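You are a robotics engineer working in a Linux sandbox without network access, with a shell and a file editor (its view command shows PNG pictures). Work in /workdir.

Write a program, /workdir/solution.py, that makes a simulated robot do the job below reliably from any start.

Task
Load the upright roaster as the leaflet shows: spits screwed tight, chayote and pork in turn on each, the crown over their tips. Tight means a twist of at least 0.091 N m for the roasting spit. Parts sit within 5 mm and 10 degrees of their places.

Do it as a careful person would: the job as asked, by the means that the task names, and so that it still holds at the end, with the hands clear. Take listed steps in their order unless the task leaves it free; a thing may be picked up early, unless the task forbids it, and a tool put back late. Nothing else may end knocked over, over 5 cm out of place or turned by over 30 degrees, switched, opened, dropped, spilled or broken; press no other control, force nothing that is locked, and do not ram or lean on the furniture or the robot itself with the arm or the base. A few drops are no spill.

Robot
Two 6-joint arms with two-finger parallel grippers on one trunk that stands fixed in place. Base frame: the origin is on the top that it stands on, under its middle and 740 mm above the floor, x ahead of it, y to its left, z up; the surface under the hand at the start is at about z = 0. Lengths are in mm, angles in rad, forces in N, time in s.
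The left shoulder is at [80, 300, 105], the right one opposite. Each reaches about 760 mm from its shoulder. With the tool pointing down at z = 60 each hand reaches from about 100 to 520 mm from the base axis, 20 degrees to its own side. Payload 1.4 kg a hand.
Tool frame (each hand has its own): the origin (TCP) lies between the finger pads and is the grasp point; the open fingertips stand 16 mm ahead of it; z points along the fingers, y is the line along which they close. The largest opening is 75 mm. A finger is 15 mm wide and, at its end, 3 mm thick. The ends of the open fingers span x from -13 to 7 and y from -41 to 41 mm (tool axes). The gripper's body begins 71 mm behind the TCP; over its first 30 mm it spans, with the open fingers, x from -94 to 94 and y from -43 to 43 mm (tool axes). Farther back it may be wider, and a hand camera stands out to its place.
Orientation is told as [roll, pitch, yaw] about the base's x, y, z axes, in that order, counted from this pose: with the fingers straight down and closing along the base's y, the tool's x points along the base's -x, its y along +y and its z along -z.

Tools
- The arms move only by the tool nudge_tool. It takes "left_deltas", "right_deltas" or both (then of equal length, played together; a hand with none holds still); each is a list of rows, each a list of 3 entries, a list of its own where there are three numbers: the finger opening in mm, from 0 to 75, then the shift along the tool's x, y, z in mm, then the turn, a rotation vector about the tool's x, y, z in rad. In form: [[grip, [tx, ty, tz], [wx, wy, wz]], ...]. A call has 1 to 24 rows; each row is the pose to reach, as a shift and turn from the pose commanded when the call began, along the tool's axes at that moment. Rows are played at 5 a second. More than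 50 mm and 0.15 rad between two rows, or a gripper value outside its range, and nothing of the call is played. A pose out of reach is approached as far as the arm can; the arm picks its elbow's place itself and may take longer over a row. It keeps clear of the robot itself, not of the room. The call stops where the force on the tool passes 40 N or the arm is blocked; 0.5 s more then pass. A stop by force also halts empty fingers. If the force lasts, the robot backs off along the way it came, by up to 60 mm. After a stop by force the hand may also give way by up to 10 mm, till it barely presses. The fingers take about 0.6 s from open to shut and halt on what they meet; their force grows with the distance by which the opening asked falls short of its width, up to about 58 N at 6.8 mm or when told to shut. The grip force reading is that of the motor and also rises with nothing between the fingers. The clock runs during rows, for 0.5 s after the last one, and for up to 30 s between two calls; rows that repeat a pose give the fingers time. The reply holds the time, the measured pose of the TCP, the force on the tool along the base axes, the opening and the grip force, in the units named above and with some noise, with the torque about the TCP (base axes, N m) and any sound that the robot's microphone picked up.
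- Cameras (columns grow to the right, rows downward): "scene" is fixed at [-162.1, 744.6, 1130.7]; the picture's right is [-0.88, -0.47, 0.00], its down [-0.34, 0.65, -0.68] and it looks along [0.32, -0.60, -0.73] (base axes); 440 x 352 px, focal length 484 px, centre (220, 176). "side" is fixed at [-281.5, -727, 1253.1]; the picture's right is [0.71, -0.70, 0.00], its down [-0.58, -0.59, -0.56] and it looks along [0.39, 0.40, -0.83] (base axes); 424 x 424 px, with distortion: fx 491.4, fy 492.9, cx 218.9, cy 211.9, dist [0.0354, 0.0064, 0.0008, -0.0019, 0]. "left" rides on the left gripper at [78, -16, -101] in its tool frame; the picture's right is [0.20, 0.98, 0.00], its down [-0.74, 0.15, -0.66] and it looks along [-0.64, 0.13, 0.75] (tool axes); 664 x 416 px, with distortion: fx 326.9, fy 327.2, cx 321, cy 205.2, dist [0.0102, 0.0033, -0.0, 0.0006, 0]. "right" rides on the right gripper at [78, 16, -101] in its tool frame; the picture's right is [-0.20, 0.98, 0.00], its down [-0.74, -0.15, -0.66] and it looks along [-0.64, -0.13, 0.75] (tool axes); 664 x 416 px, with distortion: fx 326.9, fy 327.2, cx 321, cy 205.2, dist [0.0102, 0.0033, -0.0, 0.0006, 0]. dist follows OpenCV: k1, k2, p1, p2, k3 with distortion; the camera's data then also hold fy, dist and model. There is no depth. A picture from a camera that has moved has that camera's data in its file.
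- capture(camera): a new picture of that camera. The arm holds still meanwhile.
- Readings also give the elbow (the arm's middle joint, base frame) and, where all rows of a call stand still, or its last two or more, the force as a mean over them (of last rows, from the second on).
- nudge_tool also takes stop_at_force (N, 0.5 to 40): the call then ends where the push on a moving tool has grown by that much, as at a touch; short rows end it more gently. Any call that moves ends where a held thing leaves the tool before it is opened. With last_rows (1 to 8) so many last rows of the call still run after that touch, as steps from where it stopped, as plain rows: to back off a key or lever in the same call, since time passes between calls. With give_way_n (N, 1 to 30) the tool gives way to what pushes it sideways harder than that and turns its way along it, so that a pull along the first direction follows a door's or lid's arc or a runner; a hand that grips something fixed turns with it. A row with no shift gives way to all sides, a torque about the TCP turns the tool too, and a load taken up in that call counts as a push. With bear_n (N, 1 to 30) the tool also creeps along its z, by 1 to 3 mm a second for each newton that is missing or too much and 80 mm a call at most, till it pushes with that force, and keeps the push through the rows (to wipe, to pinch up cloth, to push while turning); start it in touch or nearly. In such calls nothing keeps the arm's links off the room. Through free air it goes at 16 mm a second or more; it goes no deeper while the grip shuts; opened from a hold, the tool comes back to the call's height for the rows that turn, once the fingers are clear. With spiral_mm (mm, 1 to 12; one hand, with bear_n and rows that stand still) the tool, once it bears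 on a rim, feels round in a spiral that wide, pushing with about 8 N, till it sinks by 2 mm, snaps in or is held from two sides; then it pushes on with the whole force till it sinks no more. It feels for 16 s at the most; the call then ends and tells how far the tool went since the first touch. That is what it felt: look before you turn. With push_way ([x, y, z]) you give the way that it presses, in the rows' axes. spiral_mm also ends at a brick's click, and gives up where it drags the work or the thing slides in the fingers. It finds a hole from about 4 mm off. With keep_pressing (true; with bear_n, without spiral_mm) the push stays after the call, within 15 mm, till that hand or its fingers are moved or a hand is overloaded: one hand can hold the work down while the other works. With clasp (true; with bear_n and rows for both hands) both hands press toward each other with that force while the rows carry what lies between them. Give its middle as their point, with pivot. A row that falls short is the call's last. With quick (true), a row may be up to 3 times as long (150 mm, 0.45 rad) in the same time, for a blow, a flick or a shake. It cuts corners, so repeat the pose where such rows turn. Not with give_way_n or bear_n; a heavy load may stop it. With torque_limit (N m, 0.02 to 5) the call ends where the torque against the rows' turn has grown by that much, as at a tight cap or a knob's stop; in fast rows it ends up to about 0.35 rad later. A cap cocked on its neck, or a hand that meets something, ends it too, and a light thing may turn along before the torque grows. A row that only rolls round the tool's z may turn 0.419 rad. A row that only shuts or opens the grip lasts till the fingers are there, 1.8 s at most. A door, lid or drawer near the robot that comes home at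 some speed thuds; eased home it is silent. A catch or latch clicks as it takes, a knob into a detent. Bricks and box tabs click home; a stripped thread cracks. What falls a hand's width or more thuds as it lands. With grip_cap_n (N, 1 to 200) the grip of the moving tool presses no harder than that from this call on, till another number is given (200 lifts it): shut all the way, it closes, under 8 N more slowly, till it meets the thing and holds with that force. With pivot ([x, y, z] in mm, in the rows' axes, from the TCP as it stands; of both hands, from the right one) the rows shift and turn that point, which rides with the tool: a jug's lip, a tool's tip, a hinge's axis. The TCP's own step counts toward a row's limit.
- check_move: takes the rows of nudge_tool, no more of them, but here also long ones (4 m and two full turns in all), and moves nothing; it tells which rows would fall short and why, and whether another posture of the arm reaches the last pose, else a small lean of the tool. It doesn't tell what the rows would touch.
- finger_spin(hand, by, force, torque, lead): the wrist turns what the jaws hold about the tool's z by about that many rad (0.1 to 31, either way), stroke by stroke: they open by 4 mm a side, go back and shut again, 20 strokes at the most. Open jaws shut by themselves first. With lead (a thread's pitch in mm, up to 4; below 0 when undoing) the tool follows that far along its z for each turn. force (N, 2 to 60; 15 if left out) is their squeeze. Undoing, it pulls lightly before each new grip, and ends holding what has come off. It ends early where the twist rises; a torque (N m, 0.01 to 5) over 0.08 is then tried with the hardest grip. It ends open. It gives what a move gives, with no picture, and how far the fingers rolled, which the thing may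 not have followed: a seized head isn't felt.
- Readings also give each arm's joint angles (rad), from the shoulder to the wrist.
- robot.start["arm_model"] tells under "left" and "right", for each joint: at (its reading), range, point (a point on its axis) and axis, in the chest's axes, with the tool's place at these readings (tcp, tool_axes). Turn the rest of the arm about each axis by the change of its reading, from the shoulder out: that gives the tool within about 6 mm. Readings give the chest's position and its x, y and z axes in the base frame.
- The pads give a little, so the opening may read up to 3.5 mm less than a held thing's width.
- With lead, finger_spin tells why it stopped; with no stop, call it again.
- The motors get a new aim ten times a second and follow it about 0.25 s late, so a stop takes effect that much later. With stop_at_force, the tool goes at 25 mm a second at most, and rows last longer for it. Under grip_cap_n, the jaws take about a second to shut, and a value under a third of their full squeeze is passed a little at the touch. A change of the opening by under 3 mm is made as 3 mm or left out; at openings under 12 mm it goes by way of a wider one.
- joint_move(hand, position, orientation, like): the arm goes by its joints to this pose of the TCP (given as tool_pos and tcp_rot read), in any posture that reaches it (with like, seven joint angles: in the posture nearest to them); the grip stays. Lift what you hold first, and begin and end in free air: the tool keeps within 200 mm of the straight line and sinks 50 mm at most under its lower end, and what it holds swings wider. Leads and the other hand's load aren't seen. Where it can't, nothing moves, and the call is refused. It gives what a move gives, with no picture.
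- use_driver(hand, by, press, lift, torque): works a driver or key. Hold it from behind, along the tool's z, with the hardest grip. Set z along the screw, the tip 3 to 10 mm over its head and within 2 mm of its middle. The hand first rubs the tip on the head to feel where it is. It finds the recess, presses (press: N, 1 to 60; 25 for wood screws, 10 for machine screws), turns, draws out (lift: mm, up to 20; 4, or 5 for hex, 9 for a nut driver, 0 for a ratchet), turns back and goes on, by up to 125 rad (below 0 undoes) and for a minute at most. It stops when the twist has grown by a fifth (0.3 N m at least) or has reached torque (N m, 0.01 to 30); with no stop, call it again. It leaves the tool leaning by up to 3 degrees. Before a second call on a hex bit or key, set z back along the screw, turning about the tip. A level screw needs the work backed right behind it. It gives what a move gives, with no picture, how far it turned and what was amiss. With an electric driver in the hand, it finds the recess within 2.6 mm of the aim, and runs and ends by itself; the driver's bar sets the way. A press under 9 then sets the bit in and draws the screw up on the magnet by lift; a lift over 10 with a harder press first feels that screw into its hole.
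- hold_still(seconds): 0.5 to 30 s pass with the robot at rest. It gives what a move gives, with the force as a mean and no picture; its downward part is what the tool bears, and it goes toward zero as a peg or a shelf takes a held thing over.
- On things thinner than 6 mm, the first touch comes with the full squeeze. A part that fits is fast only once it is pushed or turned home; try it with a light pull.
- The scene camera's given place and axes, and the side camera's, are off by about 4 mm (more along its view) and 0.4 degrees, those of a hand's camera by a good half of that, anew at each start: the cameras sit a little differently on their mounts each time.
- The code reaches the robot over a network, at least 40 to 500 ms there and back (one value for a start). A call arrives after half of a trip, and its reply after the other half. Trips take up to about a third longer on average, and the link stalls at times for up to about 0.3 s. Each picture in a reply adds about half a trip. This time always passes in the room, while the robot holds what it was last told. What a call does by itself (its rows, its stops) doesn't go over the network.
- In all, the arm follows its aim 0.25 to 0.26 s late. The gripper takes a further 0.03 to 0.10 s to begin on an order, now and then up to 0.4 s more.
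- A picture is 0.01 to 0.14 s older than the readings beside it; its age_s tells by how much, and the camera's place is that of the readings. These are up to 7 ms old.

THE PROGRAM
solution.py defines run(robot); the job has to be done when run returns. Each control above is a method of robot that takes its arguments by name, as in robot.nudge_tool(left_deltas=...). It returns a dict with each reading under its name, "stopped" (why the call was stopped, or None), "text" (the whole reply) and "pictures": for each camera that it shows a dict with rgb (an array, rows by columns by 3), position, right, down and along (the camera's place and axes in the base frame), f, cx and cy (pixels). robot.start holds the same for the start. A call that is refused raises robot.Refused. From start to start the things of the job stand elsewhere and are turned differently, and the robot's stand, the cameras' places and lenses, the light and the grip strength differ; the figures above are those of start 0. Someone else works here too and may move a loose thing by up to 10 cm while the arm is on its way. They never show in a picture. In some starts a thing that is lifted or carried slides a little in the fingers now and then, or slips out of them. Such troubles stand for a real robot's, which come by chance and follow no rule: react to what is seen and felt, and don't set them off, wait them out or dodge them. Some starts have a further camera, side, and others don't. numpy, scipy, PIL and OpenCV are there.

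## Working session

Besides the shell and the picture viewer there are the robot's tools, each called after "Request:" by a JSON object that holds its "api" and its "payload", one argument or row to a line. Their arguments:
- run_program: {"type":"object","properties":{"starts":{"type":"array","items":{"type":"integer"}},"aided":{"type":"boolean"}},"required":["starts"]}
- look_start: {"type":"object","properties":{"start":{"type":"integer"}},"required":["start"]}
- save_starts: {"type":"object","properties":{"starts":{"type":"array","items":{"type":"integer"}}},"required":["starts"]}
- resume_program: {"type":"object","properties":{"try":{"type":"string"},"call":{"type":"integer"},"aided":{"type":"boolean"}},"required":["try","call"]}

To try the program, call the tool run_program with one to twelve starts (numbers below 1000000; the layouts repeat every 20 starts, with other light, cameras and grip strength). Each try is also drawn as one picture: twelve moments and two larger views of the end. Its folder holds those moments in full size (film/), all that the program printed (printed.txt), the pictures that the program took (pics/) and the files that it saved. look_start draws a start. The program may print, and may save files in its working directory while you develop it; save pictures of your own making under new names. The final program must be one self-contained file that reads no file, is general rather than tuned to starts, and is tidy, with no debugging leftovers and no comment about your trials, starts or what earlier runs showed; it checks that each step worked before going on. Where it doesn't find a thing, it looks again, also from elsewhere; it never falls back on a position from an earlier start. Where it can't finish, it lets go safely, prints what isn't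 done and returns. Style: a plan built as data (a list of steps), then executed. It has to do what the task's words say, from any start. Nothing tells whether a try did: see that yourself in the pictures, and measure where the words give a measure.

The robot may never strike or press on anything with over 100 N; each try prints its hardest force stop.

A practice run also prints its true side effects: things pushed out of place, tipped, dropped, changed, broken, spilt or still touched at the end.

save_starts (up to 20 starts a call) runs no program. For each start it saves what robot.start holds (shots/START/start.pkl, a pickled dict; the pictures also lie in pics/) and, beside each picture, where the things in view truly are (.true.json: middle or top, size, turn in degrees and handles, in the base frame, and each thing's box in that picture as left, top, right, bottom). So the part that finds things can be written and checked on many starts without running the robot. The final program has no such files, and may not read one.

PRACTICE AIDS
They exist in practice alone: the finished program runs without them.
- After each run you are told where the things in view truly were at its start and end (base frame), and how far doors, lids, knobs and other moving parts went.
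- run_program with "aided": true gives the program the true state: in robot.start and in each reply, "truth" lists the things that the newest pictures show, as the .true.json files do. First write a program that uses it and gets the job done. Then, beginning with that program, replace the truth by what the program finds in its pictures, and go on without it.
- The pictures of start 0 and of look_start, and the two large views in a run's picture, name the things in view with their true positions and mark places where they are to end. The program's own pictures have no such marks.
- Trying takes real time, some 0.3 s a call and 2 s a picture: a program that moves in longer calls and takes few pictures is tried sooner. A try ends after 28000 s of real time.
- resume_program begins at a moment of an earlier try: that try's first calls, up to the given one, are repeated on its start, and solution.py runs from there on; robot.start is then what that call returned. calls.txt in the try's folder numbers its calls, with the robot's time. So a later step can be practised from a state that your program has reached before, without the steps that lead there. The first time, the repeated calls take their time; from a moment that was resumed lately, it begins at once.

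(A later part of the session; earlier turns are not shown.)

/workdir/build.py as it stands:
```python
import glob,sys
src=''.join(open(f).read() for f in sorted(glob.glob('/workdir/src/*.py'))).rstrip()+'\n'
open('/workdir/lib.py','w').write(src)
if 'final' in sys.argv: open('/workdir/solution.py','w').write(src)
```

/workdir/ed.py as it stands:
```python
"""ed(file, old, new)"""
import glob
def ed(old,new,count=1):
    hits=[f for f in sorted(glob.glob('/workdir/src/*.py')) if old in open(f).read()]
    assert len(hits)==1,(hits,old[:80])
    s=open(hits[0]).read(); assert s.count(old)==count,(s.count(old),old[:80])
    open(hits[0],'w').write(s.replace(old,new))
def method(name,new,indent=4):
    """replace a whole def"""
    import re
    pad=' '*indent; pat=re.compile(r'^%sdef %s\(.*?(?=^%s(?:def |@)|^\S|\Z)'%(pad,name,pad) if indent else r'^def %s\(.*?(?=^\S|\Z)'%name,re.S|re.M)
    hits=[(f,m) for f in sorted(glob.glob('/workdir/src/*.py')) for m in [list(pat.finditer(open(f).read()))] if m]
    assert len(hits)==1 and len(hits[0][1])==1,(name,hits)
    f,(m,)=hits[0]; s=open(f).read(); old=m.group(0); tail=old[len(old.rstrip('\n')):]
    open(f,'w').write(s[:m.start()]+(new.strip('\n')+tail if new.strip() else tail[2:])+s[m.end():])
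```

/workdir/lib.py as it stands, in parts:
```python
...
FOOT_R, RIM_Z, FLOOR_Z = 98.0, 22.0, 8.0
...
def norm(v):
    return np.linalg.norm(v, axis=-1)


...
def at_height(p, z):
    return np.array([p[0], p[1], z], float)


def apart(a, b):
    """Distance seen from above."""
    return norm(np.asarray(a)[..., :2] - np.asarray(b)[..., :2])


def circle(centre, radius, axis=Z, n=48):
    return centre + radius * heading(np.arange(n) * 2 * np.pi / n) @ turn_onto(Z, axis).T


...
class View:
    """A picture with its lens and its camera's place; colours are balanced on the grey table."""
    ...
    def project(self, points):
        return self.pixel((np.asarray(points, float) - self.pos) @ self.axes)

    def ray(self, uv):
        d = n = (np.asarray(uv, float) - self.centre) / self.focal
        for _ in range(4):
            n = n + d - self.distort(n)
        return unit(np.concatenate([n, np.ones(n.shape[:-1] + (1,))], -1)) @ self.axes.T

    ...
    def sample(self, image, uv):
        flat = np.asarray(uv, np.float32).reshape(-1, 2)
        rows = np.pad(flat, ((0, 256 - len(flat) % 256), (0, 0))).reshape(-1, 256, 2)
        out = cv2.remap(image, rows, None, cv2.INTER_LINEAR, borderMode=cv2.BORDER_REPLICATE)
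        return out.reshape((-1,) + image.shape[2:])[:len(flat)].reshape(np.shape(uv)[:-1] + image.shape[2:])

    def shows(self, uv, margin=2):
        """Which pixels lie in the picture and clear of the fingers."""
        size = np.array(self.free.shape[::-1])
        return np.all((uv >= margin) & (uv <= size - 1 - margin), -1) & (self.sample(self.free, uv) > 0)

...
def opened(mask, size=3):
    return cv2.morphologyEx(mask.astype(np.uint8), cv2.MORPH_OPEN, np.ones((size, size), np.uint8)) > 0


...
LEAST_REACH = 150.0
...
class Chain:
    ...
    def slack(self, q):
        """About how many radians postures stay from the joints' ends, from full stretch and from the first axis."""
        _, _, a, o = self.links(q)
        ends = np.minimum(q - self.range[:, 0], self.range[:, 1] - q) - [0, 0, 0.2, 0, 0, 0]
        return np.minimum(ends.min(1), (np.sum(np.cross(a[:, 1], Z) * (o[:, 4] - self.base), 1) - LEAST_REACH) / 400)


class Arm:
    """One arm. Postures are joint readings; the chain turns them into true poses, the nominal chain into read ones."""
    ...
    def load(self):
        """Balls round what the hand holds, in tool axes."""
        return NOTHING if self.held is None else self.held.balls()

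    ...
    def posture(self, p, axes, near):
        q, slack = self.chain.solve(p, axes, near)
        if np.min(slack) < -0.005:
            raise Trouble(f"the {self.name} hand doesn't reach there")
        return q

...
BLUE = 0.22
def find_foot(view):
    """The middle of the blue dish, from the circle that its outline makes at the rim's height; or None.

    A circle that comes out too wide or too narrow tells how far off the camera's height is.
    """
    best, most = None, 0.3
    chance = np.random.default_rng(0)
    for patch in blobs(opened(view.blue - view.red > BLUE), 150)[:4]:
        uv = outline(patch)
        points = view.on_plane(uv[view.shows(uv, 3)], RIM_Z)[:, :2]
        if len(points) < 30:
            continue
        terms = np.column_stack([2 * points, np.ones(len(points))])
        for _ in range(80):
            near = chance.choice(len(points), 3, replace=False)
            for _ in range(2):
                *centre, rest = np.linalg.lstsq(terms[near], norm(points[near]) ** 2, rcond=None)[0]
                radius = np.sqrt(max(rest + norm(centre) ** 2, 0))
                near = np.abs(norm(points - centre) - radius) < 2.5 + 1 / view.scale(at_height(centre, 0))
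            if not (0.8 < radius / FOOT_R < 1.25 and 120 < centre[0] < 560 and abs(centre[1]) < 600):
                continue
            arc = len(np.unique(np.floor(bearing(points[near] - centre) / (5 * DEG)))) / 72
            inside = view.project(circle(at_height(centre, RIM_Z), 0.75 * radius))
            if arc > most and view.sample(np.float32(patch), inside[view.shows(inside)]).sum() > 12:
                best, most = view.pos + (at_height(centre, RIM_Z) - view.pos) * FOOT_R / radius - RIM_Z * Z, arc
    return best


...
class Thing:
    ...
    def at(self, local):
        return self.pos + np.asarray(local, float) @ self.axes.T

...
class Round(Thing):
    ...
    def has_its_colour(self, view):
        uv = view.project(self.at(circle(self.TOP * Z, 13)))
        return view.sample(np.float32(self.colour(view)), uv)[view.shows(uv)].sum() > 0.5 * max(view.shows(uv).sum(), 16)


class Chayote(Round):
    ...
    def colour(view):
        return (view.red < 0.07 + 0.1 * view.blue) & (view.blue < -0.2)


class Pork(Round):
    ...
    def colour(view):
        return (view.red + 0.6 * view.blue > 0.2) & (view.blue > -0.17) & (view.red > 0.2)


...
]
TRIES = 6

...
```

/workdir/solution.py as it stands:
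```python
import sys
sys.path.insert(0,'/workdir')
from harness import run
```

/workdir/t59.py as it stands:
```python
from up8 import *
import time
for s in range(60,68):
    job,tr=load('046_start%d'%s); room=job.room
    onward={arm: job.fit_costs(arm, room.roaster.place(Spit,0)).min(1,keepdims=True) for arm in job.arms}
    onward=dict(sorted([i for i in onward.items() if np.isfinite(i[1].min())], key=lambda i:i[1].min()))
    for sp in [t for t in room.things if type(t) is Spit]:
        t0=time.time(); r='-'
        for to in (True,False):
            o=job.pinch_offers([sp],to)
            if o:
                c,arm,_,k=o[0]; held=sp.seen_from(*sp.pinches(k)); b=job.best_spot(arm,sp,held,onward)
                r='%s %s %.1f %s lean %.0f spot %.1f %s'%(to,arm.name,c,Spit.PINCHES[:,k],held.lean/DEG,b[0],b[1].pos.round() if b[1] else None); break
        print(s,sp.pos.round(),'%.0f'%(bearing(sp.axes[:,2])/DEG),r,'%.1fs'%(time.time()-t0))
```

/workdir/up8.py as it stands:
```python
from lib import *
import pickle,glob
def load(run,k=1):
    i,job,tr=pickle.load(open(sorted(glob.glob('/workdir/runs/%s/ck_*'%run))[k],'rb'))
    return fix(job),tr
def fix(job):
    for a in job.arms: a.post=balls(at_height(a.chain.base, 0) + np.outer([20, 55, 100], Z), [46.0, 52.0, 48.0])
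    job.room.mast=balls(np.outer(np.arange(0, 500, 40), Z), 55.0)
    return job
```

View /workdir/v/a.png

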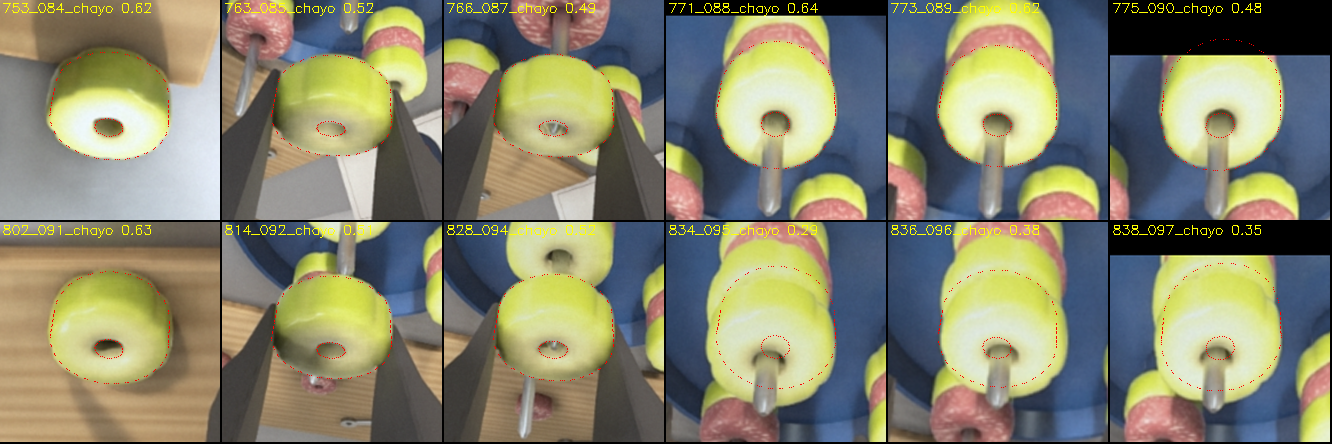

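```bash
cd /workdir && python3 - <<'E'
from ed import *
ed('''        uv = view.project(self.at(circle(self.TOP * Z, 13)))
        return view.sample(np.float32(self.colour(view)), uv)[view.shows(uv)].sum() > 0.5 * max(view.shows(uv).sum(), 16)
''','''        uv = view.project(self.at(np.concatenate([circle(self.TOP * Z, r) for r in (9, 13, 17)])))
        shown = {kind: view.sample(np.float32(kind.colour(view)), uv)[view.shows(uv)].sum() for kind in (Chayote, Pork)}
        return shown[type(self)] > max(12, 0.6 * sum(shown.values()))
''')
ed("(view.red < 0.07 + 0.1 * view.blue) & (view.blue < -0.2)","(view.red < 0.07 + 0.1 * view.blue) & (view.blue < np.where(view.grey > 215, -0.1, -0.2))")
E
python3 build.py; ls runs/046_start62/pics | sort -n | head -30 | tr '\n' ' '; python3 - <<'E'
import cv2,glob,numpy as np,os
F=sorted(glob.glob('/workdir/runs/046_start62/pics/*.png'),key=lambda f:int(os.path.basename(f).split('_')[0]))
F=[f for f in F if 'scene' not in f and 'side' not in f][2:11]
I=[cv2.resize(cv2.imread(f),None,fx=.66,fy=.66,interpolation=cv2.INTER_AREA) for f in F]
cv2.imwrite('/workdir/v/a.png',np.vstack([np.hstack(I[i:i+3]) for i in (0,3,6)]))
E
```

```text
000_left.json 000_left.png 000_right.json 000_right.png 000_scene.json 000_scene.png 000_side.json 000_side.png 006_scene.json 006_scene.png 008_left.json 008_left.png 011_left.json 011_left.png 013_left.json 013_left.png 016_left.json 016_left.png 018_left.json 018_left.png 021_left.json 021_left.png 023_left.json 023_left.png 026_left.json 026_left.png 028_left.json 028_left.png 031_left.json 031_left.png 
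```

View /workdir/v/a.png

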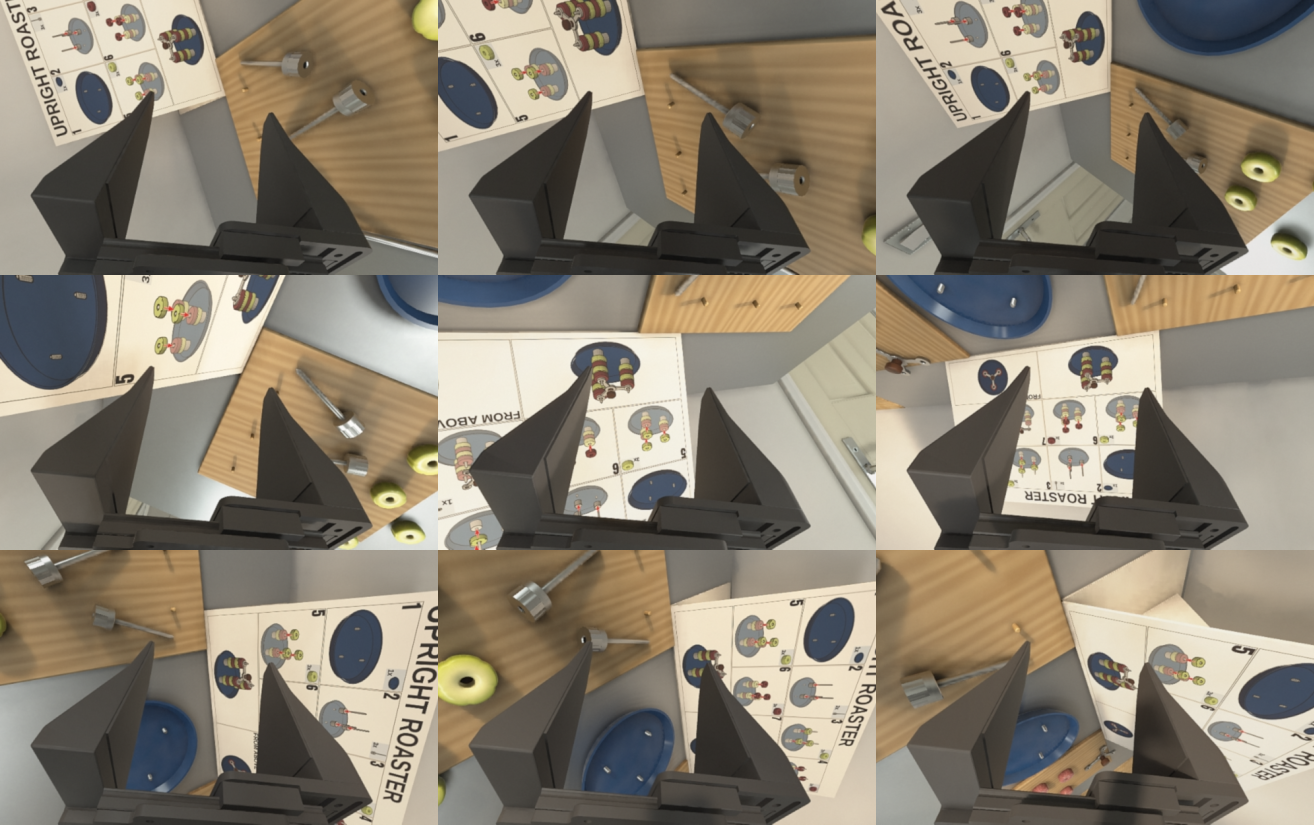

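```bash
cd /workdir && grep -E "spot_foot" runs/046_start62/log.txt; cat > t61.py <<'E'
from lib import *
import json,glob,sys
def pic(f):
    d=json.load(open(f[:-4]+'.json')); d['rgb']=cv2.imread(f)[...,::-1]; return d
v=View(pic('runs/046_start62/pics/006_scene.png')); print(v.gain,find_foot(v))
m=np.uint8(opened(v.blue-v.red>BLUE))*255
cv2.imwrite('v/a.png',cv2.resize(np.hstack([v.raw[...,::-1],np.dstack([m]*3)]),None,fx=1.5,fy=1.5))
E
python3 t61.py
```

```text
   2.0  > spot_foot
   8.0  < spot_foot [551.5 234.5   0. ] cpu0.1
  45.2  > spot_foot
  50.8  < spot_foot [506.3 185.2   0. ] cpu0.1
  90.7  > spot_foot
  95.0  < spot_foot [465.5 141.    0. ] cpu0.0
[0.96687371 0.98571429 1.05179087] [ 551.48445586  234.50317313 -188.78420007]
```

View /workdir/v/a.png

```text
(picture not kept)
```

```bash
cd /workdir && python3 - <<'E'
from ed import *
ed('''            if not (0.8 < radius / FOOT_R < 1.25 and 120 < centre[0] < 560 and abs(centre[1]) < 600):
                continue
''','''            sunk = (view.pos[2] - RIM_Z) * (FOOT_R / max(radius, 1) - 1)
            if abs(sunk) > 45 or not 120 < centre[0] < 560 or abs(centre[1]) > 600:
                continue
''')
ed('''                best, most = view.pos + (at_height(centre, RIM_Z) - view.pos) * FOOT_R / radius - RIM_Z * Z, arc
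''','''                ray = at_height(centre, RIM_Z) - view.pos
                best, most = at_height(centre, 0) - ray / ray[2] * sunk * (ray[2] > -600), arc
''')
ed("A circle that comes out too wide or too narrow tells how far off the camera's height is.","A circle that comes out too wide or too narrow tells how far off a near camera's height is.")
E
python3 build.py; cat > t61.py <<'E'
from lib import *
import json,glob,sys,re,os
def pic(f):
    d=json.load(open(f[:-4]+'.json')); d['rgb']=cv2.imread(f)[...,::-1]; return d
truth={}
for f in glob.glob('shots/*/pics/*.true.json'):
    s=int(f.split('/')[1])%20; d=json.load(open(f)); d=d if isinstance(d,list) else d.get('things',d)
    for t in d:
        if 'foot' in t['name']: truth[s]=np.array(t['centre'])
print(len(truth))
out=[]
for f in sorted(glob.glob('runs/0[2-4]*/pics/00[1-9]_scene.png'))+sorted(glob.glob('shots/*/pics/*_s*.png')):
    s=int(re.findall(r'(?:start|shots/)(\d+)',f)[0]); c=find_foot(View(pic(f)))
    out.append('%s%d:%s'%('R' if 'runs' in f else f[-8:-7],s,'--' if c is None else '%.0f'%apart(c,truth[s%20]) if s%20 in truth else '?'))
print(' '.join(out))
E
python3 t61.py
```

```text
20
R20:3 R20:3 R20:3 R20:3 R35:5 R21:-- R22:15 R23:8 R24:16 R25:1 R26:13 R27:20 R28:8 R29:10 R22:15 R22:15 R22:15 R23:8 R22:15 R23:8 R40:11 R41:11 R42:12 R44:7 R60:-- R61:3 R62:11 R63:7 R64:8 R65:2 R66:6 R67:10 c0:10 s0:-- c1:11 s1:6 c10:4 s10:2 c11:10 s11:10 c12:7 s12:7 c13:8 s13:11 c14:14 s14:9 c15:5 s15:1 c16:9 s16:8 c17:12 s17:4 c18:30 s18:4 c19:27 s19:11 c2:12 s2:-- c3:4 s3:3 c4:10 s4:7 c5:12 s5:9 c6:6 s6:-- c7:4 s7:3 c8:12 s8:8 c9:4 s9:6
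```

```bash
cd /workdir && for s in 60 61 63 64 67; do echo "== $s"; awk '/TROUBLE/{ if($1!=last){print substr($0,1,110)}; last=$1} /=== step/{st=$4}' runs/046_start$s/log.txt | sed 's/  */ /g' | head -14; done
```

```text
== 60
 260.8 < settle TROUBLE the left hand doesn't reach there
 606.3 < sight TROUBLE the spit is not where it was
 608.7 < sight TROUBLE the spit is not where it was
 912.1 < stand_up TROUBLE the spit can't be raised from where it lies
 996.7 < settle TROUBLE the left hand doesn't reach there
1566.2 < slip_on TROUBLE the chayote round isn't in its place
1666.9 < slip_on TROUBLE the chayote round isn't in its place
1782.3 < loose TROUBLE no chayote round is to be seen
1859.9 < loose TROUBLE no chayote round is to be seen
1942.0 < bring_closer TROUBLE no hand can fetch a chayote round
== 61
 485.8 < sight_held TROUBLE the spit doesn't sit in the hand as it should
 502.1 < sight TROUBLE the spit is not where it was
 504.3 < sight TROUBLE the spit is not where it was
 848.4 < sight_held TROUBLE the spit doesn't sit in the hand as it should
 853.2 < sight_held TROUBLE the spit doesn't sit in the hand as it should
 870.4 < sight TROUBLE the spit is not where it was
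 872.6 < sight TROUBLE the spit is not where it was
 928.2 < sight_held TROUBLE the spit doesn't sit in the hand as it should
 936.4 < sight_held TROUBLE the spit doesn't sit in the hand as it should
 949.1 < sight TROUBLE the spit is not where it was
 951.1 < sight TROUBLE the spit is not where it was
1609.5 < take_hold TROUBLE the left hand was stopped: out of reach
1638.7 < take_hold TROUBLE the left hand was stopped: out of reach
1672.8 < take_hold TROUBLE the left hand was stopped: out of reach
== 63
 273.5 < settle TROUBLE the left hand doesn't reach there
 646.5 < stand_up TROUBLE the left hand lost its hold
 990.1 < sight_held TROUBLE the spit doesn't sit in the hand as it should
1023.9 < pinch TROUBLE the left hand was stopped: out of reach
1096.8 < sight_held TROUBLE the spit doesn't sit in the hand as it should
1102.8 < sight_held TROUBLE the spit doesn't sit in the hand as it should
1121.1 < sight TROUBLE the spit is not where it was
1123.6 < sight TROUBLE the spit is not where it was
1300.7 < sight_held TROUBLE the spit doesn't sit in the hand as it should
1308.1 < sight_held TROUBLE the spit doesn't sit in the hand as it should
1337.8 < sight TROUBLE the spit is not where it was
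1342.5 < sight TROUBLE the spit is not where it was
1464.4 < loose TROUBLE no spit is to be seen
1568.1 < loose TROUBLE no spit is to be seen
== 64
 228.4 < sight_held TROUBLE the spit doesn't sit in the hand as it should
 832.2 < sight_held TROUBLE the spit doesn't sit in the hand as it should
 835.3 < sight_held TROUBLE the spit doesn't sit in the hand as it should
 847.4 < sight TROUBLE the spit is not where it was
 849.5 < sight TROUBLE the spit is not where it was
1333.3 < lower TROUBLE the left hand was stopped: out of reach
1574.6 < peek TROUBLE the left hand lost its hold
1609.8 < bring_closer TROUBLE no hand can fetch a chayote round
== 67
 201.1 < sight_held TROUBLE the spit doesn't sit in the hand as it should
 203.9 < sight_held TROUBLE the spit doesn't sit in the hand as it should
 217.9 < sight TROUBLE the spit is not where it was
 219.8 < sight TROUBLE the spit is not where it was
 526.3 < sight_held TROUBLE the spit doesn't sit in the hand as it should
 529.6 < sight_held TROUBLE the spit doesn't sit in the hand as it should
 545.1 < sight TROUBLE the spit is not where it was
 547.0 < sight TROUBLE the spit is not where it was
 841.1 < sight_held TROUBLE the spit doesn't sit in the hand as it should
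 932.0 < settle TROUBLE the left hand doesn't reach there
1361.4 < sight TROUBLE the pork round is not where it was
1363.3 < sight TROUBLE the pork round is not where it was
1678.4 < bring_closer TROUBLE no hand can fetch a pork round
```

```bash
cd /workdir && b(){ grep -n -B$3 -m1 "^ *$2 .*TROUBLE" runs/046_start$1/log.txt | sed 's/  */ /g' | cut -d- -f2- | cut -c1-190; echo; }; b 60 260.8 9; b 63 273.5 7; b 67 932.0 7; b 64 1333.3 6; b 64 1574.6 12;  b 67 1361.4 5
```

```text
 260.8 #142 nudge l 2 p [ 389.2 -121.9 115. ] F [ 2.5 -2.8 -1.2] Tz 0.01 gap 5.9 57.6 
 260.8 OFF left [-2.2 3.3 -5.8] dq [0. 0.3 0.3 0.8 0.3 0.4] q [51.9 44.2 48.1 57.3 89.6 0.7] slack 0.55
 260.8 < peek view143 cpu0.3
 260.8 > sight_held left view143 [[1.50,0.50,0],[1,2,0]]
 260.8 fit fits/143_007_spit spit@[ 398.4 -115.3 20.3] tilt0 yaw4 moved [ 2.9 -2.8 -0.1] turn [-1.2 -1.2 -0. ] share 0.48 vs truth [3. 1.7 0.3] tilt2 yaw167
 260.8 < sight_held spit@[ 398.4 -115.3 20.3] tilt0 yaw4 cpu0.1
 260.8 > sight roast@[ 340.1 -150. 0. ] tilt0 yaw4 view143 [[3,3,0],[0,0,1.50]]
 260.8 fit fits/143_008_roast roast@[ 342. -153.8 0. ] tilt0 yaw6 moved [ 1.9 -3.7 0. ] turn [0. 0. 2.] share 0.61 vs truth [ 5. -2.8 0. ] tilt0 yaw-86
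 260.8 > settle [ 390.6 -145.1 112.8] arr [37.1 0.6 80.8] 0.60
203: 260.8 < settle TROUBLE the left hand doesn't reach there

 273.5 < peek view127 cpu0.3
 273.5 > sight_held left view127 [[1.50,0.50,3],[1,2,0]]
 273.5 fit fits/127_005_spit spit@[ 374.5 -110.4 21.9] tilt1 yaw-91 moved [-1.2 1.9 -7.5] turn [-0.1 -0.3 -0. ] share 0.42 vs truth [1.8 5.8 2.9] tilt0 yaw27
 273.5 < sight_held spit@[ 374.5 -110.4 21.9] tilt1 yaw-91 cpu0.1
 273.5 > sight roast@[338.7 -97.5 0. ] tilt0 yaw-2 view127 [[3,3,0],[0,0,1.50]]
 273.5 fit fits/127_006_roast roast@[339.2 -96.2 0. ] tilt0 yaw-1 moved [0.5 1.3 0. ] turn [0. 0. 0.4] share 0.74 vs truth [4.2 3.8 0. ] tilt0 yaw-91
 273.5 > settle [ 383.8 -101.7 112.3] arr [27.2 0. 79.8] 1.50
174: 273.5 < settle TROUBLE the left hand doesn't reach there

 932.0 < peek view454 cpu0.3
 932.0 > sight_held left view454 [[1.50,0.50,0],[1,2,0]]
 932.0 fit fits/454_039_spit spit@[ 372.7 -154.1 21.4] tilt0 yaw4 moved [ 0.6 -0.9 -0. ] turn [-1.3 -0.7 0. ] share 0.45 vs truth [0.5 1.3 1.4] tilt2 yaw-53
 932.0 < sight_held spit@[ 372.7 -154.1 21.4] tilt0 yaw4 cpu0.1
 932.0 > sight roast@[ 362.7 -102.7 0. ] tilt0 yaw65 view454 [[3,3,0],[0,0,1.50]]
 932.0 fit fits/454_040_roast roast@[ 364.4 -104. 0. ] tilt0 yaw66 moved [ 1.7 -1.3 0. ] turn [0. 0. 1.4] share 0.43 vs truth [ 3.4 -1. 0. ] tilt0 yaw94
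 932.0 > settle [ 393.1 -144. 112.7] arr [38.7 0.4 79.8] 0.60
888: 932.0 < settle TROUBLE the left hand doesn't reach there

1329.3 > settle [ 184.9 -155.3 49.6] arr [ 0. 0. 10.] 1.50
1330.7 #601 nudge l 3 p [ 185.3 -157.5 56.2] F [-0.1 -4.6 0.6] Tz 0.00 gap 53.6 0.1 
1330.7 < settle [-0.9 -0.1 -2.5] cpu0.0
1330.7 > lower [ 184.9 -155.3 21.6] arr 5.00 0.00 6.00
1332.3 #602 nudge l 5 {'stop_at_force': 9.0} p [ 185.8 -157.1 43.8] F [-0.6 -1.6 0.8] Tz 0.01 gap 53.6 0.1 {'left hand out of reach, approached as far as the arm can': "row 4 (row 4: the arm
1333.3 #603 joint l p [ 185.7 -155.8 42.3] F [-0.8 -3.9 1.3] Tz -0.03 gap 53.6 0.1 
1148:1333.3 < lower TROUBLE the left hand was stopped: out of reach

1563.9 < lower 2.33 cpu0.0
1565.0 #718 nudge l 2 p [174.5 461.4 20.3] F [ 0.5 0.1 -1.3] Tz 0.01 gap 53.6 0.0 
1565.0 > grasp left chayo@[179. 463.9 12.2] tilt0 yaw0
1568.0 #719 nudge l 6 {'grip_cap_n': 3} p [174.5 461.7 21.4] F [-1.1 -2.1 0.6] Tz 0.01 gap 39.1 6.0 
1568.0 < take_hold [7,0] cpu0.9
1569.7 #720 nudge l 5 p [174.7 461. 47. ] F [-0.3 0.2 -2.8] Tz -0.03 gap 39.1 6.5 
1569.7 < fetch left cpu1.2
1569.7 > best_turn left 1
1569.7 < best_turn 22 cpu0.0
1569.7 > line_up left 1 22 66.00
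1569.7 > peek left [316.9 100.3 149.1] arr arr
1574.6 #721 nudge l 15 p [319.5 101.6 184.9] F [-0.4 0.2 0.1] Tz 0.04 gap 9.9 0.1 stopped in row 14 (left hand): the held thing left the tool; the commanded pose is now the measured one {'he
1451:1574.6 < peek TROUBLE the left hand lost its hold

1355.0 > peek right [ 333.1 -503. 56.3] arr arr
1361.4 #657 nudge r 22 p [ 327.7 -498.3 51.2] F [ 2.7 -2.3 0.4] Tz -0.01 gap 75.2 0.1 
1361.4 < peek view658 cpu0.5
1361.4 > sight pork @[ 334.6 -503.9 18.5] tilt0 yaw0 view658 [[5,5,0],[0,0,0]]
1361.4 fit fits/658_069_pork pork @[ 334.1 -495. 18.5] tilt0 yaw0 moved [-0.5 8.9 0. ] turn [0. 0. 0.] share 0.05 vs truth [-50.9 -22. -0.5] tilt0 yaw13
1358:1361.4 < sight TROUBLE the pork round is not where it was
```

```bash
cd /workdir && python3 - <<'E'
from ed import *
ed('''        ends = np.minimum(q - self.range[:, 0], self.range[:, 1] - q) - [0, 0, 0.2, 0, 0, 0]
        return np.minimum(ends.min(1), (np.sum(np.cross(a[:, 1], Z) * (o[:, 4] - self.base), 1) - LEAST_REACH) / 400)
''','''        ends = np.minimum(q - self.range[:, 0], self.range[:, 1] - q) - [0, 0, 0.2, 0, 0, 0]
        stretch = norm(np.diff(self.points[1:4], axis=0)).sum() - norm(o[:, 3] - o[:, 1]) - 7
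        reach = np.sum(np.cross(a[:, 1], Z) * (o[:, 4] - self.base), 1) - LEAST_REACH
        return np.minimum(ends.min(1), np.minimum(stretch, reach) / 400)
''')
ed("if np.min(slack) < -0.005:","if np.min(slack) < -0.013:")
ed("TRIES = 6","TRIES = 8")
E
python3 build.py; python3 t59.py 2>&1 | cut -c1-110 | awk '{print $1,$2,$3,$4,$5,$6,$7,$8,$9}' | tr '\n' ';'; cat cfg.json
```

```text
60 [381. 339. 16.] -111 True left 1.8 [;60 [445. 238. 27.] 10 False left 9.1 [66.;60 [501. 83. 26.] -85 True right 5.6 [;61 [405. 355. 25.] 12 False left 8.8 [46.;61 [334. 417. 26.] -10 True left 9.2 [;61 [479. 101. 17.] -72 True right 4.6 [;62 [321. 315. 25.] 21 True left 16.3 [;62 [397. 473. 25.] 169 True left 6.5 [;62 [369. 271. 25.] -22 False left 8.5 [66.;63 [311. 294. 26.] 23 True left 6.7 [;63 [401. 161. 26.] 24 True left 23.5 [;63 [504. 108. 27.] -109 True right 2.2 [;64 [350. 346. 26.] 22 False left 8.3 [66.;64 [371. 183. 14.] 14 False left 8.9 [66.;65 [416. 155. 23.] 112 True left 2.3 [;65 [510. 394. 28.] -57 False left 9.2 [;66 [427. 207. 24.] 150 True left 1.2 [;66 [469. 276. 26.] 151 True left 1.3 [;66 [358. 87. 25.] 118 True left 1.4 [;67 [479. 207. 29.] 48 True left 32.0 [;67 [510. 184. 25.] -131 True left 2.8 [;67 [483. 19. 17.] 151 True left 2.1 [;{"stock":1}
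```

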